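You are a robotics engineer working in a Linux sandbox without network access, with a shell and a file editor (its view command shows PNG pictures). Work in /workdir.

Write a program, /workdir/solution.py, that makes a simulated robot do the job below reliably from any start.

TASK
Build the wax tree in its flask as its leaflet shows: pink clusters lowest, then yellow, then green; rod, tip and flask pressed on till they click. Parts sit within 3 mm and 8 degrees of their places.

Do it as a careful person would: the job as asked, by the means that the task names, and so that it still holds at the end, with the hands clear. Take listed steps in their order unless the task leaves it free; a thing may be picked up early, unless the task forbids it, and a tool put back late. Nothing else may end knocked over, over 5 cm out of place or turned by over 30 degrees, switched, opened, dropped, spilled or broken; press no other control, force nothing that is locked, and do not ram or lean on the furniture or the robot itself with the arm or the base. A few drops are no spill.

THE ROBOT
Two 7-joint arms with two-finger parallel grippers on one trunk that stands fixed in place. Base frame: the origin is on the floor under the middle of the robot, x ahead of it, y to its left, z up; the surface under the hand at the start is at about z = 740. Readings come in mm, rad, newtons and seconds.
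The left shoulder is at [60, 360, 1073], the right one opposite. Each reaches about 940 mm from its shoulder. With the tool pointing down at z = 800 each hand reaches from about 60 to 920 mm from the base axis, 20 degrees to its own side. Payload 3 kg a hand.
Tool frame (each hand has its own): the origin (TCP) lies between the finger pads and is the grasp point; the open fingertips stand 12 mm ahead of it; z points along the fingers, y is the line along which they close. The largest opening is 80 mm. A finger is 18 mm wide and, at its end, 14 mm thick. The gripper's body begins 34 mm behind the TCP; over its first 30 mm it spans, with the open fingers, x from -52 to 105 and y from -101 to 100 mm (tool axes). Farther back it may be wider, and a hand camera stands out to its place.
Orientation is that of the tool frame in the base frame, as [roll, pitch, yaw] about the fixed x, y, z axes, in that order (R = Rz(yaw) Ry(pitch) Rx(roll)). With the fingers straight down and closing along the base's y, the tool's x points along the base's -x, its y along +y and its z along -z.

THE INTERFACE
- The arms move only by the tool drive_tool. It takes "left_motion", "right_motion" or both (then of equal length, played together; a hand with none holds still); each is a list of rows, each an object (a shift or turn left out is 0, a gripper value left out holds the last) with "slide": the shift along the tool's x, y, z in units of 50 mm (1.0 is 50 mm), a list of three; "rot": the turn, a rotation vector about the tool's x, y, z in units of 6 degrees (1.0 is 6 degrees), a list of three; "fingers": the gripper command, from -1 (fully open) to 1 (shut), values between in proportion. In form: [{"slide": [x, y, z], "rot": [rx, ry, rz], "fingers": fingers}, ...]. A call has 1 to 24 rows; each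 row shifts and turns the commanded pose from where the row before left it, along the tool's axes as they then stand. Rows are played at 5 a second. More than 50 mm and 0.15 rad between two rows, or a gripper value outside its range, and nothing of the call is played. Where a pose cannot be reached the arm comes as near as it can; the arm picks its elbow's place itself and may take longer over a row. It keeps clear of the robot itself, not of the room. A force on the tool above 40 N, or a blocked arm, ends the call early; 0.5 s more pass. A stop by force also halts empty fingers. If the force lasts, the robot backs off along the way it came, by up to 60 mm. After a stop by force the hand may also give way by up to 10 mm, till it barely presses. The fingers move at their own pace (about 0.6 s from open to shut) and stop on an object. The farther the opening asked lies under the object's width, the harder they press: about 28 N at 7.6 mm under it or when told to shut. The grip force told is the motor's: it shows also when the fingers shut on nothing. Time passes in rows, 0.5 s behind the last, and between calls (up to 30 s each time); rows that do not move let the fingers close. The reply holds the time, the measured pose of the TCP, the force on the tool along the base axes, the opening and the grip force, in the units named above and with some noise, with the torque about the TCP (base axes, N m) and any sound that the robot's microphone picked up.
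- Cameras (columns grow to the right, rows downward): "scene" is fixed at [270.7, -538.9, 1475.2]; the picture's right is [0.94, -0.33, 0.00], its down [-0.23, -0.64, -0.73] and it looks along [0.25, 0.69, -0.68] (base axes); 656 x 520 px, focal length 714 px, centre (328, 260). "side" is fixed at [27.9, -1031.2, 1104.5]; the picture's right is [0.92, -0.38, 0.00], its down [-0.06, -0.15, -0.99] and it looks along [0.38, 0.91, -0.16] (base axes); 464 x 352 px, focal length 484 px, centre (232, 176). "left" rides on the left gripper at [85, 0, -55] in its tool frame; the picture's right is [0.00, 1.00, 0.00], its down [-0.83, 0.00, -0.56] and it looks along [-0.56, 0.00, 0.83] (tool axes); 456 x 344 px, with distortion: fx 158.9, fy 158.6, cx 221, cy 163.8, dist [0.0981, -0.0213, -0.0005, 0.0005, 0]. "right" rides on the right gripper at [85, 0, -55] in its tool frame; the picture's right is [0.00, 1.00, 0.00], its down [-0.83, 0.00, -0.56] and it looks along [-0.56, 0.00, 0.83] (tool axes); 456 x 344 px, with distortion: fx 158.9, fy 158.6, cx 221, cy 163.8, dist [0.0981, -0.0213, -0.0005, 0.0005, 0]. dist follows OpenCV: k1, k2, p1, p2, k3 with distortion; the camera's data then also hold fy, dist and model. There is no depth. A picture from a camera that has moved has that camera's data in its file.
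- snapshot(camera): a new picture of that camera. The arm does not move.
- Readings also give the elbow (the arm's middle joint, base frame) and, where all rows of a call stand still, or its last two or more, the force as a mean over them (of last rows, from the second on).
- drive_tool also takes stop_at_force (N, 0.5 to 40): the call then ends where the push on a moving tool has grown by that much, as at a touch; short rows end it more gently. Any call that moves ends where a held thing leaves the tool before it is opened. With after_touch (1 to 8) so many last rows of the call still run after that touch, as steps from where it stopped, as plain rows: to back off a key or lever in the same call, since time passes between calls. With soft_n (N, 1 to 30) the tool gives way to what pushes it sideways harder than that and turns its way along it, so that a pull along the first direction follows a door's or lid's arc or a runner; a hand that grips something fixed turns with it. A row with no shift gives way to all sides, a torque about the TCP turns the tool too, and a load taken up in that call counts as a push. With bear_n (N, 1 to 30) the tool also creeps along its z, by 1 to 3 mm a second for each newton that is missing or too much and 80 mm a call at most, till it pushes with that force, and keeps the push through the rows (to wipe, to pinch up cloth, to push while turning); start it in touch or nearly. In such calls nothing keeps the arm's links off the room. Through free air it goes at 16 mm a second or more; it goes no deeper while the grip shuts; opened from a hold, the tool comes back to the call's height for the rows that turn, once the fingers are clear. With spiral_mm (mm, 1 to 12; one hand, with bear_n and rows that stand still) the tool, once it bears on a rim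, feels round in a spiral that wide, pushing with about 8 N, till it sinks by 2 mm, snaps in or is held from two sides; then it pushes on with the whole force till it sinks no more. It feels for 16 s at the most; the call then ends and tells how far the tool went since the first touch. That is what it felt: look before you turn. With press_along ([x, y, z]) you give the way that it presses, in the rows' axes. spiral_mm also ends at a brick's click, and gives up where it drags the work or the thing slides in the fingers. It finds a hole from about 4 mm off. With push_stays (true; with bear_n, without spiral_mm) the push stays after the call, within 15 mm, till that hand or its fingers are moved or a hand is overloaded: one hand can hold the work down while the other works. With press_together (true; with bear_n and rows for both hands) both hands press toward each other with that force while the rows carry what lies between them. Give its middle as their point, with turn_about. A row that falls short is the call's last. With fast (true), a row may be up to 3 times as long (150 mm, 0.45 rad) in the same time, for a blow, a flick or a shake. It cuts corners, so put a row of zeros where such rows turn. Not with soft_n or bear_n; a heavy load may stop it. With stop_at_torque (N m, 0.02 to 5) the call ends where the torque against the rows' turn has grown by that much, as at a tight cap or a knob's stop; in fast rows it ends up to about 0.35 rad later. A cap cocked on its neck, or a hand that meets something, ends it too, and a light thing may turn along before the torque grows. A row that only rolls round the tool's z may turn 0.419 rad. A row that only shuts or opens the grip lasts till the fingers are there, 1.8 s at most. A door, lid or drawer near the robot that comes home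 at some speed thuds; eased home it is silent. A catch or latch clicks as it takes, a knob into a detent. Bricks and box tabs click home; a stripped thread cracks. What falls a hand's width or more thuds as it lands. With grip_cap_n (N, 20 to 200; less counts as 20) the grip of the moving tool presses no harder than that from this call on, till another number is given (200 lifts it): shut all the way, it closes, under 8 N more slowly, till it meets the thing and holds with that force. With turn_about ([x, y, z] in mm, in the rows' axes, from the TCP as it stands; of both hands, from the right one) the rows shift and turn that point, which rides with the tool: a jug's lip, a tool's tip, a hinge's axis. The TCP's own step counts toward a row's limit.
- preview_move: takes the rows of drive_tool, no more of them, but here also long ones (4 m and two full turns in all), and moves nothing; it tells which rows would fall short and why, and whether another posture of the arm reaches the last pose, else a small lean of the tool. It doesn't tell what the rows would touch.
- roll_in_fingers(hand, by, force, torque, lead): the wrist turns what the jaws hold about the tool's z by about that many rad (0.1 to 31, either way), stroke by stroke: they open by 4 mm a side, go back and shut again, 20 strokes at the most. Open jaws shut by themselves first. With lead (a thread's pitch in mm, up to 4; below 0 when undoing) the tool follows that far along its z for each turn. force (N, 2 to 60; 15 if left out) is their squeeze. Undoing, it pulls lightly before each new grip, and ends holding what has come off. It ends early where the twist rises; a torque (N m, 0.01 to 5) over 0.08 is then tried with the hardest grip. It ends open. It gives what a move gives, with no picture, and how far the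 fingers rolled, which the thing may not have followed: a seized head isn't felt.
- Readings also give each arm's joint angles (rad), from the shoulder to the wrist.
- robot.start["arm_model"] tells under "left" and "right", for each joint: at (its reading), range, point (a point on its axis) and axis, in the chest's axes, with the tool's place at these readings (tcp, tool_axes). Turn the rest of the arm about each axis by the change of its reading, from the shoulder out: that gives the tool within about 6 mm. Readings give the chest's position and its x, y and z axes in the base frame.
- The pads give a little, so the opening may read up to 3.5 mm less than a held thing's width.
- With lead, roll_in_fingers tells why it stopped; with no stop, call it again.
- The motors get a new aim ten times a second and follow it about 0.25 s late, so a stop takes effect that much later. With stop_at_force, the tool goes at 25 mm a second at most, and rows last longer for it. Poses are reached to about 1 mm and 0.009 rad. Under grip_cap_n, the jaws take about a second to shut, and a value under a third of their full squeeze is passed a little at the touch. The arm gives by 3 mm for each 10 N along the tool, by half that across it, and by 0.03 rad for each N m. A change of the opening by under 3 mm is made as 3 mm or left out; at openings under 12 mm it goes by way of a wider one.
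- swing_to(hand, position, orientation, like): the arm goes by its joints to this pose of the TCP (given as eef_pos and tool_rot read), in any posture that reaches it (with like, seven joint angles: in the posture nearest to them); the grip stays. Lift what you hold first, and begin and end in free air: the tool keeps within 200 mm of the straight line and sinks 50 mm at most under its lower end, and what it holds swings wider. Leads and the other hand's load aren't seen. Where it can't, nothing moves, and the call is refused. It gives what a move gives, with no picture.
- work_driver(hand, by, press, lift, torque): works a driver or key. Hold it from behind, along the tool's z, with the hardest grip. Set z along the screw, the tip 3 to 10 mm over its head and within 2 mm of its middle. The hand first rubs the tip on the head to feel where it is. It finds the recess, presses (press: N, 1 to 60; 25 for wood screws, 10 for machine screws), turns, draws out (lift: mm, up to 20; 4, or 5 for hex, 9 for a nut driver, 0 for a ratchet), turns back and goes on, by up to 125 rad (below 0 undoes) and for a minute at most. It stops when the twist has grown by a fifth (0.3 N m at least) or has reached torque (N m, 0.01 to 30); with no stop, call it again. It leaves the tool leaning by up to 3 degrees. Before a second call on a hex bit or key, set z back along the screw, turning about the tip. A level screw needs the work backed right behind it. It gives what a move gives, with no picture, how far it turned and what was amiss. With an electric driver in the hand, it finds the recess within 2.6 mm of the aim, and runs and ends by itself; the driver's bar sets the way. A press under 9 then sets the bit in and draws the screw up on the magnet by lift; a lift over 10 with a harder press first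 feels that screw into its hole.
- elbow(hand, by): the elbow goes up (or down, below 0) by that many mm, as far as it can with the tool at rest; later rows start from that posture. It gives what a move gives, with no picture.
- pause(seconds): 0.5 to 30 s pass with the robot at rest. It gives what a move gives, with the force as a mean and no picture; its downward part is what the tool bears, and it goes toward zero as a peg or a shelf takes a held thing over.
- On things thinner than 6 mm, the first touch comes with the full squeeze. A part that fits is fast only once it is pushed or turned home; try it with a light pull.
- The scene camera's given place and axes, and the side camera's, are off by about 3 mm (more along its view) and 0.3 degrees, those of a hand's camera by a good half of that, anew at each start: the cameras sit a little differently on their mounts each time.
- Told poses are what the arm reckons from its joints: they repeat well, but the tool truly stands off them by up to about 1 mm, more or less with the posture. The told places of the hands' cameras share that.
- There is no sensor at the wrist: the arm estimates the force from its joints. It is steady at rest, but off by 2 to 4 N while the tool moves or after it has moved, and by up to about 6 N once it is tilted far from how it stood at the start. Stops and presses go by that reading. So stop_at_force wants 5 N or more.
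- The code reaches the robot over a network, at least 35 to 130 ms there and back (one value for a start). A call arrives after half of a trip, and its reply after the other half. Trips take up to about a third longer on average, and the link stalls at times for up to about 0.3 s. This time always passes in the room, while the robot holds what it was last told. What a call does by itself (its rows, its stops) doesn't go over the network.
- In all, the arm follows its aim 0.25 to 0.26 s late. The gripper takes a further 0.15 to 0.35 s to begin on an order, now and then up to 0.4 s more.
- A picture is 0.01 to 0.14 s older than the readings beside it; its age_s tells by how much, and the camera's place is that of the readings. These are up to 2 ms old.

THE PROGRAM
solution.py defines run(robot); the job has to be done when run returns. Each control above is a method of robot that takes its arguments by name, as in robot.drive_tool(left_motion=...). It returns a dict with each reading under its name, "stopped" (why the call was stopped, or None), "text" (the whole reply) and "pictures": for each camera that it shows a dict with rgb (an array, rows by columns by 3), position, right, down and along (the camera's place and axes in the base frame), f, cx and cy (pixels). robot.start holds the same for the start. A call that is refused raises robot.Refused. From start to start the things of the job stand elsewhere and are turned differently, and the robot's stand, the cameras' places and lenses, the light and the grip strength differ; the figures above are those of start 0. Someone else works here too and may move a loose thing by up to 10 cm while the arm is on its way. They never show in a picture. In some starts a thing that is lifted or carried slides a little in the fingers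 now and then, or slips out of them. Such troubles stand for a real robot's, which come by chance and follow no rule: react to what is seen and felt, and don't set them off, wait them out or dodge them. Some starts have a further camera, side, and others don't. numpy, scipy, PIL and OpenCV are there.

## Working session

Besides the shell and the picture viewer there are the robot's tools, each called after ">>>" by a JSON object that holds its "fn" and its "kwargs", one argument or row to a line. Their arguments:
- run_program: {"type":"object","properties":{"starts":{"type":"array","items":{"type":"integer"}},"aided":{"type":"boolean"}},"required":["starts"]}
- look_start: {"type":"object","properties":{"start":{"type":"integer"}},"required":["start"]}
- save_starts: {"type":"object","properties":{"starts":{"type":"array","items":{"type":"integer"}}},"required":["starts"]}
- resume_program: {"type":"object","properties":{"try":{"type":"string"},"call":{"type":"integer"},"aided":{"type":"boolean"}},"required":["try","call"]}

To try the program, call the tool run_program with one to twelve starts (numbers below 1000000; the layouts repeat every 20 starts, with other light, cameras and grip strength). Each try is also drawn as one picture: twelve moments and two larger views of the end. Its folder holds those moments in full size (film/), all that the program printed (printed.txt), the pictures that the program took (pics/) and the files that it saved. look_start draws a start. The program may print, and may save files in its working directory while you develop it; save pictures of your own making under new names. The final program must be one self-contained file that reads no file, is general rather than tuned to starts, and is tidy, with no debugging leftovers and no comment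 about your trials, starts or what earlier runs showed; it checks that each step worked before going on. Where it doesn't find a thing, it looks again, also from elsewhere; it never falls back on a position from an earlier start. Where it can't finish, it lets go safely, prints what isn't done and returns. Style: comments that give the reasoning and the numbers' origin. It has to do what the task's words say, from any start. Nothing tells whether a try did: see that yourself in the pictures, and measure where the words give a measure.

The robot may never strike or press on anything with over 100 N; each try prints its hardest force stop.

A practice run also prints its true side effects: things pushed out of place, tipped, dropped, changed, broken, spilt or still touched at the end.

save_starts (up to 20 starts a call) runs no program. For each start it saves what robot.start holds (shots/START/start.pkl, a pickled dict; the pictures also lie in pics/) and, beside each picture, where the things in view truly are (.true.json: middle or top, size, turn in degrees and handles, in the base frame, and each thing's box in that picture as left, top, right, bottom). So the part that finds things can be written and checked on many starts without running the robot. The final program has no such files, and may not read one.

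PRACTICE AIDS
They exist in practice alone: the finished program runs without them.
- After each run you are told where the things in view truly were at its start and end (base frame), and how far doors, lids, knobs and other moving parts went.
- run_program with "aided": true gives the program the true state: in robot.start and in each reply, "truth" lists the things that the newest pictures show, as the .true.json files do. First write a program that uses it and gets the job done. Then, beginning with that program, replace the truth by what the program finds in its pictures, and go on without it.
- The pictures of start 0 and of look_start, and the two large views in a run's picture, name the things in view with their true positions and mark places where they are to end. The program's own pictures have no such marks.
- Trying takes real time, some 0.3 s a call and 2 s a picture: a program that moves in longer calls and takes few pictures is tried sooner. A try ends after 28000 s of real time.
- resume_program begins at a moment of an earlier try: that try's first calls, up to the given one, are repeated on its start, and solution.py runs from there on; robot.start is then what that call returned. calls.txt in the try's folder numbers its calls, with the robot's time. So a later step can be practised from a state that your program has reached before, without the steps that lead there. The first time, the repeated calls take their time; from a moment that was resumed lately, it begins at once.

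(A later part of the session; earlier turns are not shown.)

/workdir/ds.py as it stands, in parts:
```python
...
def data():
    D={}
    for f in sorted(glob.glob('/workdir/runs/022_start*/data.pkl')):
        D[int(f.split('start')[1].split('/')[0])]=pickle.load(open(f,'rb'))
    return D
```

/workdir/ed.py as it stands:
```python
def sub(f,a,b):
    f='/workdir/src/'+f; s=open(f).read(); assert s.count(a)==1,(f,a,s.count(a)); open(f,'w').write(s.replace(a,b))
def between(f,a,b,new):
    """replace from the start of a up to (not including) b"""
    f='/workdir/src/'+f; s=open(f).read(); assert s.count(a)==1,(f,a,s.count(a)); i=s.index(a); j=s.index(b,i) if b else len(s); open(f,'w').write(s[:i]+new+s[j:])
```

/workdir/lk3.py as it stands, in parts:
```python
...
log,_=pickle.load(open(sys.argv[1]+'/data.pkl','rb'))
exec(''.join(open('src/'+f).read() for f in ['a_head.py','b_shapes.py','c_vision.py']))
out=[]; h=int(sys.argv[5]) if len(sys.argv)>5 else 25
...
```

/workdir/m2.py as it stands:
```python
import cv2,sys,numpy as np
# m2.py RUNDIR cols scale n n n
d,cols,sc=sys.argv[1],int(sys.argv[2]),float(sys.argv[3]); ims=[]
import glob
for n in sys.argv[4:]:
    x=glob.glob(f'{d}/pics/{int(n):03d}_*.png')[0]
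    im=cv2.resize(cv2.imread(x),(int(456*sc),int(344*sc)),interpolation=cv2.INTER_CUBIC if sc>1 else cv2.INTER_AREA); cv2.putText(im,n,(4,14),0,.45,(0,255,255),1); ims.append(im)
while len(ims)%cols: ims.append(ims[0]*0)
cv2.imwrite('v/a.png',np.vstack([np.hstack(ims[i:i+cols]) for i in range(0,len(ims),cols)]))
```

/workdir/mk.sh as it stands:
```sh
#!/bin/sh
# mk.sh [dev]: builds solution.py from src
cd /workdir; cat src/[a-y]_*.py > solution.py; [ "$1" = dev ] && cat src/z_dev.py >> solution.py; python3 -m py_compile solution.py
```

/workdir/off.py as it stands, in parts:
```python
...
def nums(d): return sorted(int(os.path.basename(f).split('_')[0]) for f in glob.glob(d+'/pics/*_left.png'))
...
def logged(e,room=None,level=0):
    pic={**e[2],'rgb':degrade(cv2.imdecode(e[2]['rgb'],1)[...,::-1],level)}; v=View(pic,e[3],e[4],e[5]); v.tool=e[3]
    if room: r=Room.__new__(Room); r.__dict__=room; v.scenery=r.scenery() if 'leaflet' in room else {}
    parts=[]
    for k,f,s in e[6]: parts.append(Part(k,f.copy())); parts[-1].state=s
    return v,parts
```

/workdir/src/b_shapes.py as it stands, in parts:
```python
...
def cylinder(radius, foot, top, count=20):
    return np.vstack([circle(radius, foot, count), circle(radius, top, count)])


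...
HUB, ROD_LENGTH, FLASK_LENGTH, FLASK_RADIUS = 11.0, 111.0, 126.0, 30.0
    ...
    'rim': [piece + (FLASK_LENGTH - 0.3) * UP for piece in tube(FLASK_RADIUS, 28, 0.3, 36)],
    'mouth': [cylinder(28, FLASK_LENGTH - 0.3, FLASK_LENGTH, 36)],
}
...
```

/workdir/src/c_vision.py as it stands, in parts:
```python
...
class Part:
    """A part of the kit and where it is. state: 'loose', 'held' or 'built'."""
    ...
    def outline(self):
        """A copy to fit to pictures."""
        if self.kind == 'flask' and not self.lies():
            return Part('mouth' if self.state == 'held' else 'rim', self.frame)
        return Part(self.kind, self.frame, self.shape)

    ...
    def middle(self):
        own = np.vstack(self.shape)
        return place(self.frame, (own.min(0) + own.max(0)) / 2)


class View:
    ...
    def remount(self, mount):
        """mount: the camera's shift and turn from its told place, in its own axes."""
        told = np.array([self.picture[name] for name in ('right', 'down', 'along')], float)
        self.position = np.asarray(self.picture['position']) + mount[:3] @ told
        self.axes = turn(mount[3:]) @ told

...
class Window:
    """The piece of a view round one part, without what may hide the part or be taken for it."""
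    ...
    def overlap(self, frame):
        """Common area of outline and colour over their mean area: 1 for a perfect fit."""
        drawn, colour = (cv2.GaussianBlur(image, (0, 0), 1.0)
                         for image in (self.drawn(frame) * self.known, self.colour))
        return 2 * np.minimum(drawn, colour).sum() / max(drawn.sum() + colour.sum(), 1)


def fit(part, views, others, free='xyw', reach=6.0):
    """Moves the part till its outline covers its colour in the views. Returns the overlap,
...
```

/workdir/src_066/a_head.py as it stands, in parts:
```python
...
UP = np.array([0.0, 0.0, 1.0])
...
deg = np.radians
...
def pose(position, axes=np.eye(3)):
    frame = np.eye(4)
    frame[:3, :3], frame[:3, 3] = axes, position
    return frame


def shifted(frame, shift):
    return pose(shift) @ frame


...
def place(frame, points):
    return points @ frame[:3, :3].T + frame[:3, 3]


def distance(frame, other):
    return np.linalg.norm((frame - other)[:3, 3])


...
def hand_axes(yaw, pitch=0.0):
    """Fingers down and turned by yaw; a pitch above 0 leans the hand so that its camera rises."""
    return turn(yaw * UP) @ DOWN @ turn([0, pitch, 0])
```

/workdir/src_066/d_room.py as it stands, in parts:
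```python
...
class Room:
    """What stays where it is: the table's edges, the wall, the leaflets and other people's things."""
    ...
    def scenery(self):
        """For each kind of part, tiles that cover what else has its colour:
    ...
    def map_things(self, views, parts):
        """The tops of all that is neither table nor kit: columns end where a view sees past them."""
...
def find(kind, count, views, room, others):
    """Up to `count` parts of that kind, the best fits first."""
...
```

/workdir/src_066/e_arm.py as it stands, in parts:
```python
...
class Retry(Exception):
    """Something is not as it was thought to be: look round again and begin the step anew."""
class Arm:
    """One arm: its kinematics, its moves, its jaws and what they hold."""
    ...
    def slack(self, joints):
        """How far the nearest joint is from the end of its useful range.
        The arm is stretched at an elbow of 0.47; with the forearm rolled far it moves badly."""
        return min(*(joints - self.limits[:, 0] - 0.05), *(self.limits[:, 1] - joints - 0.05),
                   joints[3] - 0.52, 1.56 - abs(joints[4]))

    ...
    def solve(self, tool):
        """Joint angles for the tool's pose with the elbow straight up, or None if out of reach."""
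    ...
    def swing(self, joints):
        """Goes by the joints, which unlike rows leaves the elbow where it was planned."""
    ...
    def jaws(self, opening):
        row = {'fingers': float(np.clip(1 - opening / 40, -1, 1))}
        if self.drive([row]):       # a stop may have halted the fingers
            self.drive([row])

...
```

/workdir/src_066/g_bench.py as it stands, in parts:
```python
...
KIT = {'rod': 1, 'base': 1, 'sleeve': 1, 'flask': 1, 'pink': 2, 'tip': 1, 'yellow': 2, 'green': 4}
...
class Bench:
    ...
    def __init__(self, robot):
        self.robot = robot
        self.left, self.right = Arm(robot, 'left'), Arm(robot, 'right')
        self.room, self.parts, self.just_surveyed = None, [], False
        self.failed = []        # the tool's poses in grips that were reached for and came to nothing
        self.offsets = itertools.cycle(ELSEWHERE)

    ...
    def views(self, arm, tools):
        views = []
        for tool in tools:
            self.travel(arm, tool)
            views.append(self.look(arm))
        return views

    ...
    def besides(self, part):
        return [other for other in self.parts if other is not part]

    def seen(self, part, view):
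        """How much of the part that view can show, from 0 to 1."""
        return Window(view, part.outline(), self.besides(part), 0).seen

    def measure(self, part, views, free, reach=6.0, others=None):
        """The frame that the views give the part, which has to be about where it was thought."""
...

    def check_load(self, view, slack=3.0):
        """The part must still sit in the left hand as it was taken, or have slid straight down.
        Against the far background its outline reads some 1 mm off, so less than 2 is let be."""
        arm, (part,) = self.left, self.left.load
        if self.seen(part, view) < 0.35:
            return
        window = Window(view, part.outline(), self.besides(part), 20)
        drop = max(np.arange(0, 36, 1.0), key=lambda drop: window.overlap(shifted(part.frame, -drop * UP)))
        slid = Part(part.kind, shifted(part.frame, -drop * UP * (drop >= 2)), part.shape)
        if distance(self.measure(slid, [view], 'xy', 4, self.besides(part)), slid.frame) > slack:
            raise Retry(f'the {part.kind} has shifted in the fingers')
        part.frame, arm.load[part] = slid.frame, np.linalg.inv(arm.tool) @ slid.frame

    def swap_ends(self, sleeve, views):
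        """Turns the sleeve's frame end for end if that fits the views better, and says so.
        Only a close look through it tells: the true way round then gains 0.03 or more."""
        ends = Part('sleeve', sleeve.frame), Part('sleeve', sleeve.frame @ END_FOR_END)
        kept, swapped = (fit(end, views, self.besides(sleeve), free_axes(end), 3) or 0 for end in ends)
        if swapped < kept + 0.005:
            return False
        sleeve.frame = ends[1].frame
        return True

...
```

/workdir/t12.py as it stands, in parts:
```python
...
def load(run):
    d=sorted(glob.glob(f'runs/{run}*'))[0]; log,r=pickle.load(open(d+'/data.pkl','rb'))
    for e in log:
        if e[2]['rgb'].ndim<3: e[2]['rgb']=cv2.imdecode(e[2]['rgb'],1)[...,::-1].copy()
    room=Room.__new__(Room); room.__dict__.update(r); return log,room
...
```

```bash
cd /workdir && cat > p_tmp.py <<'E'
from ed import *
sub('b_shapes.py',"cylinder(28, FLASK_LENGTH - 0.3","cylinder(27.4, FLASK_LENGTH - 0.3")
between('g_bench.py',"    def check_load(self","    def swap_ends(",'''    def check_load(self, view, slack=3.0):
        """The part must still sit in the left hand as it was taken, or have slid straight down.
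        Against the far background its outline reads some 1 mm off, so less than 2 is let be.
        A shift that shows again after a fresh grip is the camera's, so each one widens the slack."""
        arm, (part,) = self.left, self.left.load
        if self.seen(part, view) < 0.35:
            return
        slid = part.outline()
        window = Window(view, slid, self.besides(part), 20)
        drop = max(np.arange(0, 36, 1.0), key=lambda drop: window.overlap(shifted(part.frame, -drop * UP)))
        slid.frame = shifted(part.frame, -drop * UP * (drop >= 2))
        shift = distance(self.measure(slid, [view], 'xy', 4, self.besides(part)), slid.frame)
        if shift > slack + 0.7 * self.shifts.count(part.kind):
            self.shifts.append(part.kind)
            raise Retry(f'the {part.kind} has shifted in the fingers')
        part.frame, arm.load[part] = slid.frame, np.linalg.inv(arm.tool) @ slid.frame

''')
sub('g_bench.py',"""        self.offsets = itertools""","""        self.shifts = []        # the kinds of the parts that seemed to have shifted in the fingers
        self.offsets = itertools""")
E
python3 p_tmp.py && ./mk.sh && grep -n "def swap_ends" -B4 -A3 src/g_bench.py
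cat > t43.py <<'E'
# first survey, degraded: is the kit found?
from off import *
import pickle
KIND = {'bead': 'pink', 'disc': 'yellow', 'earring': 'green', 'sprue base': 'base', 'sprue rod': 'rod', 'wax tip': 'tip', 'casting': 'flask', 'flask sleeve': 'sleeve'}
level=float(sys.argv[1]); part=int(sys.argv[2])
for f in sorted(glob.glob('runs/045*/data.pkl')+glob.glob('runs/048*/data.pkl')+glob.glob('runs/053*/data.pkl'))[part::2]:
    log,room0=pickle.load(open(f,'rb')); views=[]
    for e in log[:9]:
        v,_=logged(e,None,level); v.remount(np.zeros(6)); views.append(v)
    room=Room(views[:6]); parts=[]
    for v in views: v.scenery=room.scenery(); v.remount(log[9][5])
    for k,c in KIT.items(): parts+=find(k,c,views,room,parts)
    room.map_things(views,parts)
    ref=log[9][6]; bad=[(p.kind,round(d)) for p in parts for d in [min(np.linalg.norm(Part(k,fr).middle()-p.middle()) for k,fr,s in ref if k==p.kind)] if d>2]
    near=room.things[(room.things[:,1]>room.left-700)]; n0=room0['things'][room0['things'][:,1]>room.left-700]
    print(f[5:-9],len(parts),bad,'room',room.left-room0['left'],room.front-room0['front'],room.back-room0['back'],(room.leaflet-room0['leaflet'])[:2,3].round(),'things',len(near),len(n0),flush=True)
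E
export OMP_NUM_THREADS=1; python3 t43.py 1 0 > /tmp/o0 2>&1 & python3 t43.py 1 1 > /tmp/o1 2>&1; wait; cat /tmp/o0 /tmp/o1
```

```text
171-            self.shifts.append(part.kind)
172-            raise Retry(f'the {part.kind} has shifted in the fingers')
173-        part.frame, arm.load[part] = slid.frame, np.linalg.inv(arm.tool) @ slid.frame
174-
175:    def swap_ends(self, sleeve, views):
176-        """Turns the sleeve's frame end for end if that fits the views better, and says so.
177-        Only a close look through it tells: the true way round then gains 0.03 or more."""
178-        ends = Part('sleeve', sleeve.frame), Part('sleeve', sleeve.frame @ END_FOR_END)
045_start202 13 [] room 0.0 0.0 0.0 [0. 0.] things 97 93
045_start205 13 [] room 0.0 0.0 0.0 [0. 0.] things 90 79
045_start208 13 [] room 0.0 0.0 0.0 [0. 0.] things 98 94
045_start211 13 [] room 0.0 0.0 0.0 [0. 0.] things 87 89
045_start214 13 [] room 0.0 0.0 0.0 [2. 0.] things 96 94
045_start218 13 [] room 0.0 0.0 0.0 [0. 0.] things 100 97
048_start320 13 [] room 0.0 0.0 0.0 [-0.  0.] things 92 88
048_start322 13 [] room 0.0 0.0 0.0 [-0.  0.] things 85 86
048_start325 13 [] room 0.0 0.0 5.0 [0. 0.] things 102 92
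048_start327 13 [] room 0.0 0.0 0.0 [-0.  0.] things 94 96
048_start330 13 [] room 0.0 0.0 0.0 [-0.  0.] things 105 99
048_start336 13 [] room 0.0 0.0 0.0 [0. 0.] things 100 109
053_start326 13 [] room 0.0 0.0 0.0 [-0.  0.] things 90 116
053_start344 13 [] room 0.0 0.0 0.0 [ 0. -5.] things 105 87
053_start348 13 [] room 0.0 0.0 0.0 [-0.  0.] things 94 97
053_start353 13 [] room 0.0 0.0 0.0 [0. 0.] things 100 102
053_start355 13 [] room 0.0 0.0 0.0 [0. 0.] things 97 102
053_start358 13 [] room -5.0 0.0 0.0 [0. 0.] things 98 100
045_start204 13 [] room 0.0 0.0 0.0 [0. 0.] things 100 106
045_start206 13 [] room 0.0 0.0 0.0 [0. 0.] things 105 99
045_start210 13 [] room 0.0 0.0 0.0 [-0.  0.] things 94 90
045_start213 13 [] room 0.0 0.0 0.0 [0. 5.] things 102 101
045_start215 13 [] room 0.0 0.0 0.0 [0. 0.] things 97 93
045_start219 13 [] room 0.0 0.0 0.0 [-0.  0.] things 103 88
048_start321 13 [] room 0.0 0.0 0.0 [0. 0.] things 97 89
048_start323 13 [] room 0.0 0.0 0.0 [0. 0.] things 86 104
048_start326 13 [] room 0.0 -5.0 0.0 [-0.  0.] things 95 97
048_start329 13 [] room 0.0 0.0 0.0 [0. 0.] things 87 84
048_start332 13 [] room -5.0 0.0 0.0 [-1. -5.] things 98 88
048_start337 13 [] room 0.0 0.0 0.0 [ 0. -5.] things 102 86
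053_start341 13 [] room 0.0 0.0 0.0 [0. 0.] things 104 103
053_start346 13 [] room 0.0 0.0 0.0 [-0.  0.] things 107 101
053_start351 13 [] room 0.0 0.0 0.0 [0. 0.] things 94 91
053_start354 13 [] room 0.0 0.0 5.0 [-2.  0.] things 97 113
053_start356 13 [] room 0.0 0.0 -5.0 [0. 0.] things 96 96
053_start359 13 [] room 0.0 0.0 0.0 [-0.  0.] things 107 103
```

```bash
cd /workdir && cat > t44.py <<'E'
from off import *
import pickle,collections
D=[d for d in pickle.load(open('/tmp/flasks.pkl','rb')) if d[3][2]!='held']
level=float(sys.argv[1]); R=collections.defaultdict(list)
for run,e,t,p,room in D:
    if any(k=='sleeve' and s!='loose' for k,f,s in e[6]) or np.linalg.norm(np.array(t['centre'])+63*UP-e[2]['position'])>220: continue
    v,parts=logged(e,room,level); others=[q for q in parts if q.kind!='flask']
    o=Part('rim',p[1]); ov=fit(o,[v],others,'xy',8)
    if ov is None: print('unseen',run,e[0]); continue
    err=np.linalg.norm((place(o.frame,63*UP)-t['centre'])[:2]); R[p[2]].append([ov,err])
    if ov<.45 or err>2.5: print(run,e[0],p[2],round(ov,2),round(err,1))
for k,r in sorted(R.items()): print(k,len(r),'ov',np.percentile(np.array(r)[:,0],[0,5,50]).round(2),'d',np.percentile(np.array(r)[:,1],[50,95,100]).round(2))
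E
export OMP_NUM_THREADS=1; python3 t44.py 0 > /tmp/o0 2>&1 & python3 t44.py 1 > /tmp/o1 2>&1; wait; cat /tmp/o0 /tmp/o1; python3 -c "
from off import *
print(nums('runs/066_start1012')[-36:])"
```

```text
unseen 044_start27 565
unseen 044_start27 594
unseen 044_start27 600
unseen 044_start27 617
unseen 044_start27 623
unseen 044_start27 631
unseen 044_start29 866
unseen 045_start202 664
unseen 045_start205 751
unseen 045_start206 792
unseen 045_start213 762
unseen 045_start214 654
unseen 045_start219 647
unseen 045_start219 664
unseen 045_start219 670
unseen 045_start219 725
unseen 045_start219 731
unseen 046_start208 1579
unseen 047_start308 1504
unseen 048_start322 650
unseen 048_start325 582
unseen 048_start327 474
unseen 048_start327 503
unseen 048_start327 509
unseen 048_start329 643
unseen 053_start326 714
unseen 053_start346 783
unseen 053_start348 848
unseen 053_start353 784
unseen 053_start354 703
unseen 056_start1006 29
unseen 056_start1006 92
unseen 059_start1006 29
unseen 059_start1006 50
unseen 059_start1006 53
unseen 059_start1006 58
unseen 059_start1006 107
unseen 059_start1006 111
unseen 059_start1006 116
unseen 059_start1006 142
unseen 060_start1006 881
unseen 060_start1008 1026
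unseen 060_start1009 1029
unseen 060_start204 751
unseen 060_start204 766
unseen 060_start29 874
unseen 060_start29 930
unseen 060_start29 935
unseen 060_start346 719
built 139 ov [0.59 0.67 0.78] d [0.67 1.33 1.77]
loose 125 ov [0.69 0.72 0.79] d [0.75 1.72 2.2 ]
unseen 044_start27 565
unseen 044_start27 594
unseen 044_start27 600
unseen 044_start27 617
unseen 044_start27 623
unseen 044_start27 631
unseen 044_start29 866
unseen 045_start202 664
unseen 045_start205 751
unseen 045_start206 792
unseen 045_start213 762
unseen 045_start214 654
unseen 045_start219 647
unseen 045_start219 664
unseen 045_start219 670
unseen 045_start219 725
unseen 045_start219 731
unseen 046_start208 1579
unseen 047_start308 1504
unseen 048_start322 650
unseen 048_start325 582
unseen 048_start327 474
unseen 048_start327 503
unseen 048_start327 509
unseen 048_start329 643
unseen 053_start326 714
unseen 053_start346 783
unseen 053_start348 848
unseen 053_start353 784
unseen 053_start354 703
unseen 056_start1006 29
unseen 056_start1006 92
unseen 059_start1006 29
unseen 059_start1006 50
unseen 059_start1006 53
unseen 059_start1006 58
unseen 059_start1006 107
unseen 059_start1006 111
unseen 059_start1006 116
unseen 059_start1006 142
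unseen 060_start1006 881
unseen 060_start1008 1026
unseen 060_start1009 1029
unseen 060_start204 751
unseen 060_start204 766
unseen 060_start29 874
unseen 060_start29 930
unseen 060_start29 935
unseen 060_start346 719
built 139 ov [0.49 0.65 0.74] d [0.67 1.37 1.78]
loose 125 ov [0.57 0.67 0.76] d [0.74 1.72 2.2 ]
[560, 564, 569, 585, 600, 606, 613, 617, 620, 623, 626, 629, 632, 635, 638, 641, 644, 650, 656, 662, 666, 671, 690, 700, 705, 725, 730, 745, 752, 765, 771, 775, 780, 798, 809, 815]
```

```bash
cd /workdir && python3 m2.py runs/066_start1012 3 0.9 613 617 629 666 671 700
```

```text
(no output)
```

View /workdir/v/a.png

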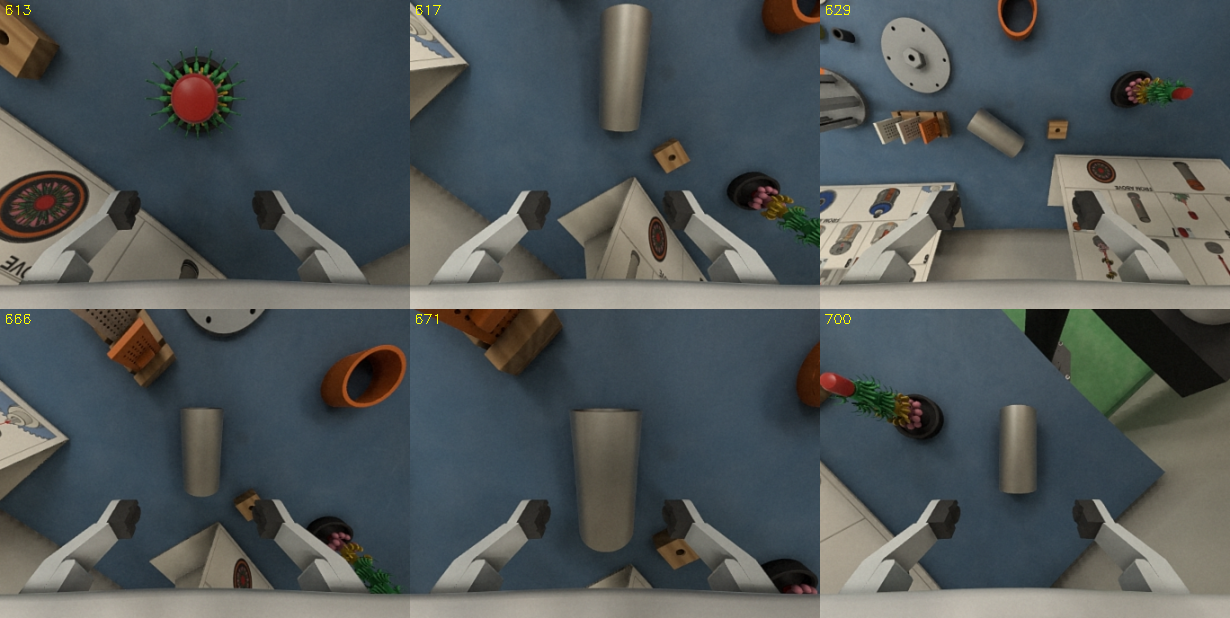

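```bash
cd /workdir && cat slips.py; for r in 044 045 048 053 060; do python3 slips.py $r; done 2>&1 | cut -c1-170
```

```text
import pickle,re,glob,sys
import numpy as np
N={'rod':'sprue rod','flask':'casting flask','tip':'wax tip','base':'sprue base','sleeve':'flask sleeve'}
for d in sorted(sum((glob.glob(f'runs/{r}_*') for r in sys.argv[1:]),[])):
    try: L=open(d+'/log.txt').read().splitlines(); open(d+'/data.pkl')
    except: continue
    log=None
    for i,l in enumerate(L):
        if 'PICK' in l: pick=l
        if 'holds' in l: hold=l
        if 'STOP' in l and 'left the tool' in l:
            n=int(l[1:].split()[0]); k=pick.split()[4]
            if k not in N: continue
            if log is None: log,_=pickle.load(open(d+'/data.pkl','rb'))
            aft=[(e[0],t) for e in log if e[0]>n for t in e[7] if t['name']==N[k]]
            T=[x.split() for x in open(d+'/calls.txt')]; tt={int(x[0]):float(x[1]) for x in T if x and x[0].isdigit()}
            print(d[5:],k,l.split()[3][:5],'dt %.1f'%(tt[n]-tt[int(hold[1:].split()[0])]),'from',re.search(r'\w \[(.*?)\]',pick).group(1),'at',re.search(r'tool \[(.*?)\]',l).group(1),'->',aft and (aft[0][1]['centre'],aft[0][1]['tilt']))
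044_start29 rod swing dt 4.8 from 555.6  20.2 810.5 at 554.6, 173.2, 994.9 -> ([471.0, 236.0, 747.0], 92)
044_start29 flask drive dt 2.2 from 390.4 -70.3 770.  at 355.5, -93.4, 814.2 -> ([390.0, -69.0, 770.0], 90)
044_start29 flask drive dt 6.0 from 391.1 -71.6 770.  at 418.1, -53.8, 856.4 -> ([390.0, -66.0, 770.0], 90)
044_start41 flask drive dt 4.5 from 569.8  49.6 770.  at 569.8, 53.9, 844.7 -> ([570.0, 49.0, 770.0], 90)
044_start43 rod drive dt 12.4 from 605.6 120.4 810.5 at 469.4, 351.2, 885.7 -> ([469.0, 350.0, 803.0], 0)
044_start72 base drive dt 2.9 from 625.1  95.9 748.5 at 624.0, 96.9, 889.9 -> ([627.0, 95.0, 748.0], 0)
045_start204 base drive dt 3.5 from 722.5 251.1 748.5 at 721.6, 251.7, 922.1 -> ([744.0, 262.0, 748.0], 0)
045_start211 rod drive dt 8.9 from 555.3  19.4 810.5 at 328.6, -88.6, 952.5 -> ([330.0, -90.0, 803.0], 0)
045_start211 tip swing dt 5.1 from 553.9 205.3 746.1 at 429.8, -8.4, 923.8 -> ([448.0, 5.0, 747.0], 0)
045_start211 flask drive dt 2.8 from 639.9 178.2 770.  at 638.0, 176.9, 887.4 -> ([640.0, 179.0, 770.0], 90)
045_start219 rod drive dt 11.3 from 754.6  20.8 810.5 at 650.3, 329.1, 880.3 -> ([651.0, 328.0, 803.0], 0)
045_start219 flask drive dt 7.1 from 570.   70.4 770.  at 615.9, 114.7, 859.9 -> ([638.0, 139.0, 803.0], 180)
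045_start219 flask drive dt 3.0 from 637.6 139.6 803.  at 637.8, 139.9, 962.6 -> ([638.0, 139.0, 828.0], 180)
048_start326 flask swing dt 6.6 from  791.7 -119.6  770.  at 330.1, 330.0, 1120.8 -> ([381.0, 303.0, 30.0], 90)
053_start326 flask drive dt 2.2 from  790.9 -120.3  770.  at 330.2, 329.6, 1119.4 -> ([794.0, -102.0, 770.0], 90)
053_start346 tip drive dt 3.1 from 743.  200.6 746.1 at 742.4, 200.1, 899.7 -> ([738.0, 200.0, 747.0], 0)
053_start346 flask drive dt 2.0 from 570.4 310.5 770.  at 592.7, 344.8, 814.4 -> ([569.0, 308.0, 770.0], 90)
060_start1001 flask drive dt 5.7 from  798.5 -119.7  770.  at 330.0, 329.6, 1120.5 -> ([759.0, -76.0, 770.0], 90)
060_start1006 flask drive dt 3.1 from 542.3 208.4 803.  at 540.1, 205.5, 1002.9 -> ([536.0, 113.0, 770.0], 90)
060_start1008 base drive dt 10.9 from 511.8 -73.1 748.5 at 387.8, 19.5, 925.2 -> ([399.0, 10.0, 748.0], 0)
060_start1008 rod drive dt 10.8 from 555.   20.  810.5 at 387.9, 47.6, 994.2 -> ([458.0, 51.0, 747.0], 92)
060_start1009 flask drive dt 2.9 from 470.9 -25.2 803.  at 471.9, -24.3, 963.7 -> ([416.0, -97.0, 770.0], 90)
060_start1009 flask drive dt 1.9 from  417.6 -101.3  770.  at 418.9, -96.3, 812.9 -> ([415.0, -97.0, 770.0], 90)
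060_start1009 flask drive dt 3.0 from 415.4 -97.9 770.  at 416.2, -95.1, 895.6 -> ([418.0, -99.0, 770.0], 90)
060_start204 sleeve drive dt 10.9 from 439.1 -84.3 757.  at 516.9, 101.3, 940.8 -> ([515.0, 129.0, 757.0], 0)
060_start211 rod drive dt 2.8 from 555.2  19.1 810.5 at 555.6, 19.9, 933.2 -> ([555.0, 20.0, 806.0], 0)
060_start219 rod drive dt 12.2 from 754.5  20.8 810.5 at 706.8, 252.1, 988.3 -> ([711.0, 240.0, 796.0], 0)
060_start29 base drive dt 14.8 from 480.4 395.2 748.5 at 489.5, 329.9, 884.3 -> ([489.0, 330.0, 748.0], 0)
060_start29 sleeve drive dt 3.0 from 549.1 154.2 757.  at 556.2, 125.8, 897.1 -> ([548.0, 153.0, 757.0], 0)
060_start41 flask drive dt 4.0 from 570.2  69.9 770.  at 574.3, 71.2, 845.6 -> ([573.0, 72.0, 770.0], 90)
060_start43 flask drive dt 4.3 from 430.3 149.1 770.  at 432.4, 149.2, 844.0 -> ([431.0, 148.0, 770.0], 90)
```

```bash
cd /workdir && cat rs.py; sed -n 90,100p runs/052_start330/calls.txt; python3 rs.py 330 x4.py; tail -32 solution.py | head -12; grep -n -i "tip" runs/052_start330/printed.txt | head -20
```

```text
# rs.py START file.py : resume-experiment build; file defines go(robot, arm)
import sys,pickle,subprocess
s=pickle.load(open(f'shots/{sys.argv[1]}/start.pkl','rb'))
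subprocess.run(['./mk.sh'])
open('solution.py','a').write('\nSTART=%r\n'%{k:s[k] for k in ('arm_model','chest position','chest axes')}+'''
np.set_printoptions(precision=1,suppress=True,linewidth=200)
def tr(robot,*names):
    T=robot.snapshot(camera='left').get('truth',[])
    return ' | '.join('%s %s z%s t%s'%(t['name'],np.round(t['centre'][:2],1),t['foot_top_z'][0],t['tilt']) for t in T if any(t['name'].startswith(n) for n in names))
def run(robot):
    robot.start.update({k:v for k,v in START.items() if k not in robot.start})
    go(robot,Arm(robot,'left'))
'''+open(sys.argv[2]).read())
90 155.2 s swing_to
91 156.5 s swing_to
92 159.0 s swing_to
93 159.9 s drive_tool
94 166.5 s drive_tool
95 167.6 s drive_tool
96 169.0 s drive_tool
97 170.6 s drive_tool
98 173.2 s swing_to
99 174.2 s drive_tool
100 174.3 s snapshot
        job.let_go()
    except (Retry, robot.Refused) as trouble:
        print(f'The hands could not be cleared: {trouble}.')

START={'arm_model': {'left': {'at': [0.0, -0.02182, -0.00541, 2.27504, -0.00017, 0.88872, -0.00541], 'range': [[-2.86234, 2.86234], [-1.72788, 1.72788], [-2.86234, 2.86234], [0.10472, 3.03687], [-2.86234, 2.86234], [-0.57596, 3.12414], [-3.64774, 2.07694]], 'point': [[60.0, 360.0, 0.0], [60.0, 360.0, 0.0], [53.1, 360.0, 315.9], [135.6, 360.4, 317.7], [485.6, 362.3, 139.6], [485.6, 362.3, 139.6], [573.6, 362.8, 32.5]], 'axis': [[0.0, 0.0, -1.0], [-0.0001, 1.0, 0.0], [0.0218, 0.0, -0.9998], [-0.0054, 1.0, -0.0001], [-0.776, -0.0041, 0.6307], [-0.0053, 1.0, 0.0001], [0.0003, -0.0001, 1.0]], 'slides': [False, False, False, False, False, False, False], 'tcp': [573.5, 362.8, -67.5], 'tool_axes': [[-1.0, 0.0001, 0.0003], [0.0001, 1.0, 0.0001], [-0.0003, 0.0001, -1.0]]}, 'right': {'at': [0.51924, -0.06964, 0.09146, 2.22407, 0.0075, 0.98681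, 0.6065], 'range': [[-2.86234, 2.86234], [-1.72788, 1.72788], [-2.86234, 2.86234], [0.10472, 3.03687], [-2.86234, 2.86234], [-0.57596, 3.12414], [-3.64774, 2.07694]], 'point': [[60.0, -360.0, 0.0], [60.0, -360.0, 0.0], [40.9, -370.9, 315.2], [108.3, -323.7, 321.0], [408.6, -114.7, 178.1], [408.6, -114.7, 178.1], [480.9, -64.5, 71.1]], 'axis': [[0.0, 0.0, 1.0], [-0.4963, 0.8682, 0.0], [-0.0605, -0.0346, 0.9976], [-0.5734, 0.8193, -0.0064], [0.6856, 0.4755, -0.5512], [-0.5699, 0.8217, -0.0001], [0.0002, 0.0, -1.0]], 'slides': [False, False, False, False, False, False, False], 'tcp': [480.9, -64.5, -28.9], 'tool_axes': [[-1.0, 0.0, -0.0002], [0.0, 1.0, 0.0], [0.0002, 0.0, -1.0]]}}, 'chest position': [0.1, -0.1, 1073.0], 'chest axes': [[1.0, 0.0, 0.0], [0.0, 1.0, 0.0], [0.0, 0.0, 1.0]]}

np.set_printoptions(precision=1,suppress=True,linewidth=200)
def tr(robot,*names):
    T=robot.snapshot(camera='left').get('truth',[])
    return ' | '.join('%s %s z%s t%s'%(t['name'],np.round(t['centre'][:2],1),t['foot_top_z'][0],t['tilt']) for t in T if any(t['name'].startswith(n) for n in names))
def run(robot):
    robot.start.update({k:v for k,v in START.items() if k not in robot.start})
2:TIP 147 4 views: axis [ 0.  0. -1.] mid [ 401.2 -109.8  747.8] [([401.0, -110.0, 747.0], -163.0, 180)]
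3:TIP 201 4 views: axis [ 0.  0. -1.] mid [ 371.5 -140.4  747.8] [([371.0, -140.0, 747.0], -99.0, 180)]
4:TIP 255 4 views: axis [ 0.  0. -1.] mid [ 372.7 -140.1  747.8] [([373.0, -140.0, 747.0], -9.0, 180)]
5:TIP 309 4 views: axis [ 0.  0. -1.] mid [ 373.6 -140.9  747.8] [([373.0, -141.0, 747.0], 81.0, 180)]
6:TIP 365 4 views: axis [ 0.  0. -1.] mid [ 374.4 -140.6  747.8] [([374.0, -141.0, 747.0], 175.0, 180)]
7:TIP 421 4 views: axis [ 0.  0. -1.] mid [ 373.9 -140.1  747.8] [([374.0, -140.0, 747.0], -88.0, 180)]
8:Retry 455 no tip lies where it can be taken
9:TIP 500 3 views: axis [ 0.  0. -1.] mid [ 372.6 -139.5  747.8] [([372.0, -139.0, 747.0], -9.0, 180)]
10:TIP 549 3 views: axis [ 0.  0. -1.] mid [ 372.4 -141.2  747.8] [([372.0, -141.0, 747.0], 74.0, 180)]
11:TIP 599 3 views: axis [ 0.  0. -1.] mid [ 369.5 -141.7  747.8] [([369.0, -141.0, 747.0], 130.0, 180)]
12:TIP 647 3 views: axis [ 0.  0. -1.] mid [ 374.4 -141.3  747.8] [([374.0, -141.0, 747.0], -132.0, 180)]
13:TIP 695 3 views: axis [ 0.  0. -1.] mid [ 375.  -141.4  747.8] [([375.0, -141.0, 747.0], 5.0, 180)]
14:TIP 743 3 views: axis [ 0.  0. -1.] mid [ 374.3 -140.4  747.8] [([374.0, -140.0, 747.0], 114.0, 180)]
15:Retry 774 no tip lies where it can be taken
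16:TIP 824 4 views: axis [ 0.  0. -1.] mid [ 370.3 -141.6  747.8] [([370.0, -142.0, 747.0], 174.0, 180)]
17:TIP 878 4 views: axis [ 0.  0. -1.] mid [ 370.9 -141.4  747.8] [([371.0, -141.0, 747.0], -125.0, 180)]
18:TIP 933 4 views: axis [ 0.  0. -1.] mid [ 372.1 -141.1  747.8] [([372.0, -141.0, 747.0], -49.0, 180)]
19:TIP 991 4 views: axis [ 0.  0. -1.] mid [ 373.1 -141.4  747.8] [([373.0, -141.0, 747.0], 15.0, 180)]
20:TIP 1045 4 views: axis [ 0.  0. -1.] mid [ 372.9 -142.6  747.8] [([373.0, -143.0, 747.0], 69.0, 180)]
21:TIP 1099 4 views: axis [ 0.  0. -1.] mid [ 375.1 -141.2  747.8] [([375.0, -141.0, 747.0], 164.0, 180)]
```

>>> {"fn": "resume_program", "kwargs": {
  "try": "052_start330",
  "call": 97,
  "aided": true
}}

```text
start 330: the program crashed; ended at 172 s after 1 calls; force stops 0; side effects: none; picture: runs/067_start330/film.png
truly, at the start (base frame, mm): sprue base middle [605.0, 138.0, 748.0], turned 5.0 degrees; bead cluster middle [549.0, 221.0, 746.0], turned 110.0 degrees; bead cluster middle [451.0, 113.0, 746.0], turned -63.0 degrees; disc cluster middle [462.0, 356.0, 746.0], turned 165.0 degrees; disc cluster middle [540.0, -81.0, 746.0], turned -78.0 degrees; earring cluster middle [541.0, 44.0, 746.0], turned -155.0 degrees; earring cluster middle [338.0, 338.0, 746.0], turned 139.0 degrees; earring cluster middle [419.0, -3.0, 746.0], turned 16.0 degrees; earring cluster middle [422.0, 196.0, 746.0], turned 95.0 degrees; flask sleeve middle [514.0, -165.0, 757.0], turned 177.0 degrees; sprue rod middle [605.0, 20.0, 805.0], turned -90.0 degrees; wax tip middle [369.0, 237.0, 747.0], turned -1.0 degrees; casting flask middle [688.0, -104.0, 770.0], turned 171.0 degrees; hatch panel middle [590.0, -263.0, 786.0],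 turned 180.0 degrees; wax tree leaflet middle [855.0, 215.0, 873.0], turned -93.0 degrees; end plate middle [458.0, -280.0, 753.0], turned -90.0 degrees
truly, at the end (base frame, mm): sprue base middle [605.0, 138.0, 748.0], turned 5.0 degrees; bead cluster middle [549.0, 221.0, 746.0], turned 110.0 degrees; bead cluster middle [451.0, 113.0, 746.0], turned -63.0 degrees; disc cluster middle [462.0, 356.0, 746.0], turned 165.0 degrees; disc cluster middle [540.0, -81.0, 746.0], turned -78.0 degrees; earring cluster middle [541.0, 44.0, 746.0], turned -155.0 degrees; earring cluster middle [338.0, 338.0, 746.0], turned 139.0 degrees; earring cluster middle [419.0, -3.0, 746.0], turned 16.0 degrees; earring cluster middle [422.0, 196.0, 746.0], turned 95.0 degrees; flask sleeve middle [514.0, -165.0, 757.0], turned 177.0 degrees; sprue rod middle [605.0, 20.0, 805.0], turned -90.0 degrees; wax tip middle [401.0, -110.0, 747.0], turned -163.0 degrees; casting flask middle [688.0, -104.0, 770.0], turned 171.0 degrees; end plate middle [458.0, -280.0, 753.0], turned -90.0 degrees; hatch panel middle [590.0, -263.0, 786.0], turned 180.0 degrees; barrel panel middle [590.0, -305.0, 786.0], turned 0.0 degrees
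Traceback (most recent call last):
  File "solution.py", line 1682, in run
    go(robot,Arm(robot,'left'))
    ~~^^^^^^^^^^^^^^^^^^^^^^^^^
  File "solution.py", line 1688, in go
    arm.swing(arm.solve(pose([420, -100, 960], hand_axes(deg(90)))))
    ~~~~~~~~~^^^^^^^^^^^^^^^^^^^^^^^^^^^^^^^^^^^^^^^^^^^^^^^^^^^^^^^
  File "solution.py", line 739, in swing
    target = self.tool_at(joints)
  File "solution.py", line 640, in tool_at
    return self.links(joints)[-1] @ self.zero_tool
           ~~~~~~~~~~^^^^^^^^
  File "solution.py", line 634, in links
    for axes, pivot in zip(turn(self.axes * (joints - self.zero)[:, None]), self.pivots):
                                             ~~~~~~~^~~~~~~~~~~
TypeError: unsupported operand type(s) for -: 'NoneType' and 'float'
```

```bash
cd /workdir && cat > x4.py <<'E'
def tip(robot):
    t = [t for t in robot.snapshot(camera='left')['truth'] if t['name'] == 'wax tip']
    return t[0] if t else None
def go(robot, arm):
    arm.jaws(40)
    yaw = deg(YAW)
    arm.swing(arm.solve(pose([420, -100, 960], hand_axes(yaw))))
    for end, h in ((62, 30), (56, 23), (68, 37)):
        t = tip(robot); print('now', t['centre'], t['tilt'], t['yaw'], t['foot_top_z'], t['size'])
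        if t['tilt'] < 170: break
        spot = np.array([*t['centre'][:2], 740.])
        g = pose(spot + 8 * UP, hand_axes(yaw, deg(-28))) @ pose([2, 0, -12])
        arm.swing(arm.solve(shifted(g, 150 * UP))); arm.go(shifted(g, 20 * UP), within=.8, stop_at_force=8); arm.go(g, within=.8, stop_at_force=8)
        arm.jaws(0); arm.go(shifted(arm.tool, 50 * UP))
        e = pose(spot + h * UP, hand_axes(yaw, deg(end)))
        arm.go(shifted(e, 30 * UP)); arm.go(e, 5, within=1, stop_at_force=8)
        t = tip(robot); print(' held', t['centre'], t['tilt'], arm.opening)
        arm.jaws(40); robot.pause(seconds=1); t = tip(robot); print(' let go', t['centre'], t['tilt'])
        arm.go(shifted(arm.tool, 100 * UP)); arm.swing(arm.solve(pose(spot + 200 * UP, hand_axes(yaw))))
    t = tip(robot); print('now', t['centre'], t['tilt'], t['yaw'], t['foot_top_z'])
E
cat > t45.py <<'E'
from off import *
import pickle
class R: start=pickle.load(open('shots/330/start.pkl','rb'))
arm=Arm(R,'left')
for y in range(-180,180,15):
    s=[arm.solve(pose([401,-110,z],hand_axes(deg(y),deg(p)))) for p,z in ((0,940),(-28,910),(-28,760),(68,780),(68,880))]
    print(y,[None if j is None else round(arm.slack(j),2) for j in s])
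E
python3 t45.py
```

```text
-180 [np.float64(0.9), np.float64(1.1), np.float64(0.92), None, None]
-165 [np.float64(0.9), np.float64(1.08), np.float64(0.96), np.float64(0.07), np.float64(0.13)]
-150 [np.float64(0.9), np.float64(0.97), np.float64(0.83), np.float64(0.34), np.float64(0.37)]
-135 [np.float64(0.9), np.float64(0.86), np.float64(0.66), np.float64(0.57), np.float64(0.58)]
-120 [np.float64(0.9), np.float64(0.76), np.float64(0.46), np.float64(0.64), np.float64(0.75)]
-105 [np.float64(0.9), np.float64(0.66), np.float64(0.24), np.float64(0.5), np.float64(0.71)]
-90 [np.float64(0.9), np.float64(0.59), np.float64(0.01), np.float64(0.17), np.float64(0.39)]
-75 [np.float64(0.9), np.float64(0.6), None, None, None]
-60 [np.float64(0.9), np.float64(0.54), np.float64(0.2), None, None]
-45 [np.float64(0.9), np.float64(0.57), np.float64(0.21), None, None]
-30 [np.float64(0.9), np.float64(0.59), None, None, None]
-15 [np.float64(0.9), np.float64(0.49), None, np.float64(0.28), np.float64(0.47)]
0 [np.float64(0.9), np.float64(0.3), None, np.float64(0.53), np.float64(0.74)]
15 [np.float64(0.82), np.float64(0.13), None, np.float64(0.67), np.float64(0.72)]
30 [np.float64(0.56), None, None, np.float64(0.52), np.float64(0.54)]
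45 [np.float64(0.3), None, None, np.float64(0.29), np.float64(0.32)]
60 [np.float64(0.04), None, None, np.float64(0.01), np.float64(0.07)]
75 [None, None, None, None, None]
90 [None, np.float64(0.02), np.float64(0.08), None, None]
105 [np.float64(0.09), np.float64(0.2), np.float64(0.24), None, None]
120 [np.float64(0.35), np.float64(0.38), np.float64(0.39), None, None]
135 [np.float64(0.61), np.float64(0.57), np.float64(0.55), None, None]
150 [np.float64(0.88), np.float64(0.75), np.float64(0.71), None, None]
165 [np.float64(0.9), np.float64(0.93), np.float64(0.86), None, None]
```

```bash
cd /workdir && echo "YAW=-130" >> x4.py && python3 rs.py 330 x4.py
```

```text
(no output)
```

>>> {"fn": "resume_program", "kwargs": {
  "try": "052_start330",
  "call": 97,
  "aided": true
}}

```text
start 330: the program ran to its end; ended at 201 s after 19 calls; force stops 0; side effects: none; picture: runs/068_start330/film.png
truly, at the start (base frame, mm): sprue base middle [605.0, 138.0, 748.0], turned 5.0 degrees; bead cluster middle [549.0, 221.0, 746.0], turned 110.0 degrees; bead cluster middle [451.0, 113.0, 746.0], turned -63.0 degrees; disc cluster middle [462.0, 356.0, 746.0], turned 165.0 degrees; disc cluster middle [540.0, -81.0, 746.0], turned -78.0 degrees; earring cluster middle [541.0, 44.0, 746.0], turned -155.0 degrees; earring cluster middle [338.0, 338.0, 746.0], turned 139.0 degrees; earring cluster middle [419.0, -3.0, 746.0], turned 16.0 degrees; earring cluster middle [422.0, 196.0, 746.0], turned 95.0 degrees; flask sleeve middle [514.0, -165.0, 757.0], turned 177.0 degrees; sprue rod middle [605.0, 20.0, 805.0], turned -90.0 degrees; wax tip middle [369.0, 237.0, 747.0], turned -1.0 degrees; casting flask middle [688.0, -104.0, 770.0],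 turned 171.0 degrees; hatch panel middle [590.0, -263.0, 786.0], turned 180.0 degrees; wax tree leaflet middle [855.0, 215.0, 873.0], turned -93.0 degrees; end plate middle [458.0, -280.0, 753.0], turned -90.0 degrees
truly, at the end (base frame, mm): sprue base middle [605.0, 138.0, 748.0], turned 5.0 degrees; bead cluster middle [549.0, 221.0, 746.0], turned 110.0 degrees; bead cluster middle [451.0, 113.0, 746.0], turned -63.0 degrees; disc cluster middle [462.0, 356.0, 746.0], turned 165.0 degrees; disc cluster middle [540.0, -81.0, 746.0], turned -78.0 degrees; earring cluster middle [541.0, 44.0, 746.0], turned -155.0 degrees; earring cluster middle [338.0, 338.0, 746.0], turned 139.0 degrees; earring cluster middle [419.0, -3.0, 746.0], turned 16.0 degrees; flask sleeve middle [514.0, -165.0, 757.0], turned 177.0 degrees; sprue rod middle [605.0, 20.0, 805.0], turned -90.0 degrees; wax tip middle [407.0, -102.0, 749.0], turned 140.0 degrees; casting flask middle [688.0, -104.0, 770.0], turned 171.0 degrees; end plate middle [458.0, -280.0, 753.0], turned -90.0 degrees; hatch panel middle [590.0, -263.0, 786.0], turned 180.0 degrees; barrel panel middle [590.0, -305.0, 786.0], turned 0.0 degrees; barrel panel middle [590.0, -343.0, 786.0], turned 0.0 degrees
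now [401.0, -110.0, 747.0] 180 -163.0 [740.0, 755.0] [17.0, 17.0, 15.0]
 held [407.0, -102.0, 763.0] 90 16.0
 let go [407.0, -102.0, 749.0] 90
now [407.0, -102.0, 749.0] 90 140.0 [737.0, 760.0] [17.0, 17.0, 15.0]
now [407.0, -102.0, 749.0] 90 140.0 [737.0, 760.0]
```

```bash
cd /workdir && ./mk.sh; grep -n -i "tumbled\|look_at_tip\|TIPPING\|'tip'" src_052/*.py | cut -c1-170; awk '/^def tumbled_tip/,/^def find/' src_052/d_room.py; awk '/def look_at_tip/,/def survey/' src_052/g_bench.py; cat e5.py; python3 lk3.py runs/052_start330 "wax tip" 100 170 22
```

```text
src_052/b_shapes.py:58:    'tip': [np.vstack([cylinder(8.2, 0, 12.3), circle(4, 14.5)])],
src_052/c_vision.py:9:TINTS = {'pink': (-25, 25, 0.25, 0.6), 'rod': (-30, 10, 0.4, 1.0), 'tip': (-30, 10, 0.4, 1.0),
src_052/c_vision.py:13:ALIKE = [{'pink', 'rod', 'tip'}, {'base', 'flask'}]    # too near in tint to be told apart at an edge
src_052/c_vision.py:263:    marks = [part for part in parts if part.kind in ('pink', 'yellow', 'green', 'tip')]
src_052/d_room.py:89:         'tip': pose([-6, 0, 8.3], turn([0, np.pi / 2, 0])),
src_052/d_room.py:96:         'tip': [(np.eye(4), (8,), 6, 0.55)],
src_052/d_room.py:158:def tumbled_tip(spot, views, others):
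src_052/d_room.py:170:    frames += [pose(spot, turn(yaw * UP)) @ LYING['tip'] for yaw in deg(np.arange(0, 360, 45))]
src_052/d_room.py:171:    return max((Part('tip', frame) for frame in frames), key=score).frame
src_052/f_plan.py:10:# A tip that has tumbled is taken with the hand leaning by 45 degrees, and put down as if it stood
src_052/f_plan.py:13:TIPPING = np.linalg.inv(pose(10 * UP, hand_axes(0, deg(-23))) @ pose([0, 0, -11.5]))
src_052/f_plan.py:77:    elif kind == 'tip' and part.lies():
src_052/f_plan.py:79:    elif kind == 'tip' and part.frame[2, 2] < 0:
src_052/f_plan.py:90:            'rod': (84, (0, 0, 0), 10, (0,)), 'tip': (3, (0, 0, 12), 16.6, (0, 15, 30, -15)),
src_052/g_bench.py:4:KIT = {'rod': 1, 'base': 1, 'sleeve': 1, 'flask': 1, 'pink': 2, 'tip': 1, 'yellow': 2, 'green': 4}
src_052/g_bench.py:176:    def look_at_tip(self, tip):
src_052/g_bench.py:183:        tip.frame = tumbled_tip(spot, views, self.besides(tip))
src_052/g_bench.py:282:        if part.kind == 'tip' and part.frame[2, 2] < 0.5:
src_052/g_bench.py:283:            hold = TIPPING
src_052/g_bench.py:375:                if kind == 'tip' and kind in self.handled and part.middle()[2] < TABLE + 12:
src_052/g_bench.py:376:                    self.look_at_tip(part)
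src_052/h_job.py:7:ORDER = ['base', 'rod'] + ['pink'] * 2 + ['yellow'] * 2 + ['green'] * 4 + ['tip', 'flask', 'sleeve']
src_052/h_job.py:11:FITS = {'rod': (10, 13), 'tip': (8, 6.5), 'flask': (9, 4.5), 'sleeve': (12, 4)}
src_052/h_job.py:198:            lifted = shifted(arm.tool, (0.6 if self.of('tip', 'built') else 1.5) * UP)
src_052/h_job.py:223:        views = self.side_views(max(top + 25 * (part.kind != 'tip'), ROD_LENGTH))
src_052/h_job.py:245:            if kind not in (*CLUSTERS, 'tip') or self.align(allowed):
src_052/z_dev.py:6:KIND = {'bead': 'pink', 'disc': 'yellow', 'earring': 'green', 'sprue base': 'base', 'sprue rod': 'rod', 'wax tip': 'tip', 'casting': 'flask', 'flask sl
src_052/z_dev.py:111:    print(' '.join('%s z%.0f t%s d%.0f' % (k, lv[k][0]['foot_top_z'][0], lv[k][0]['tilt'], lv[k][1]) for k in ('rod', 'tip', 'flask', 'sleeve') if k 
def tumbled_tip(spot, views, others):
    """The frame of a tip that may rest any way up. Its outline tells whether it stands or lies,
    and its bore, which shows darker than the rim round it, tells one end from the other."""
    def score(probe):
        overlap = fit(probe, views, others, free_axes(probe)) or 0
        rim, bore = (place(probe.frame, circle(radius, 0)) for radius in (6.7, 2))
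        rays = [view.position - probe.frame[:3, 3] for view in views]
        darker = [np.mean(view.sample(view.shade, rim) - view.sample(view.shade, bore))
                  for view, ray in zip(views, rays) if -ray @ probe.frame[:3, 2] > 0.35 * np.linalg.norm(ray)]
        return overlap + 0.1 * sum(value - 0.25 for value in darker)

    frames = [pose(spot), pose(spot + 15 * UP, DOWN)]
    frames += [pose(spot, turn(yaw * UP)) @ LYING['tip'] for yaw in deg(np.arange(0, 360, 45))]
    return max((Part('tip', frame) for frame in frames), key=score).frame
    def look_at_tip(self, tip):
        """Looks from all sides that have room at a tip which may have fallen."""
        spot, views = np.append(tip.middle()[:2], TABLE), []
        for yaws in np.split(YAWS, 4):
            tools = [pose(spot + 45 * UP, hand_axes(yaw)) for yaw in yaws[:3]]
            if self.best_pose(self.left, tools, self.tops()) is not None:
                views.append(self.view_from(tools))
        tip.frame = tumbled_tip(spot, views, self.besides(tip))

    def find_kit(self, views):
        """Finds anew all that is loose, and the base with whatever has been built on it."""
        self.parts = [part for part in self.parts if part.state != 'loose']
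        for base in self.of('base', 'built'):
            for found in find('base', 1, views, self.room, self.of(state='held')):
                if distance(found.frame, base.frame) > 8:
                    self.shift_tree((found.frame - base.frame)[:3, 3])
        for kind, count in KIT.items():
            if len(self.of(kind)) < count:
                self.parts += find(kind, count - len(self.of(kind)), views, self.room, self.parts)

    def shift_tree(self, shift):
        for part in self.of(state='built'):
            part.frame = shifted(part.frame, [shift[0], shift[1], 0])

    def survey(self):

_tt = tumbled_tip
def tumbled_tip(spot, views, others):
    f = _tt(spot, views, others); print('TIP', G['n'], len(views), 'views: axis', f[:3, 2], 'mid', Part('tip', f).middle(), [(t['centre'], t['yaw'], t['tilt']) for t in G['truth'] if t['name'] == 'wax tip']); return f
def _run(robot):
    job = Job(robot); job.survey(); arm = job.left
    for rep, pitch in enumerate([62, 50, 56, 45, 62]):
      try:
        tip = job.fetch('tip'); job.look(arm); print('in hand', [t['tilt'] for t in G['truth'] if t['name'] == 'wax tip'])
        for spot in job.free_spots(100):
            tools = [pose(spot + (42 if pitch > 55 else 30) * UP, hand_axes(y, deg(pitch))) for y in YAWS[rep::5]]
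            tool = job.best_pose(arm, tools, job.tops(), 36)
            if tool is not None: break
        job.travel(arm, tool); arm.go(tool, stop_at_force=8); job.release(arm, 'loose')
      except Retry as e:
        print('Retry', G['n'], e); job.let_go()
      job.survey()
```

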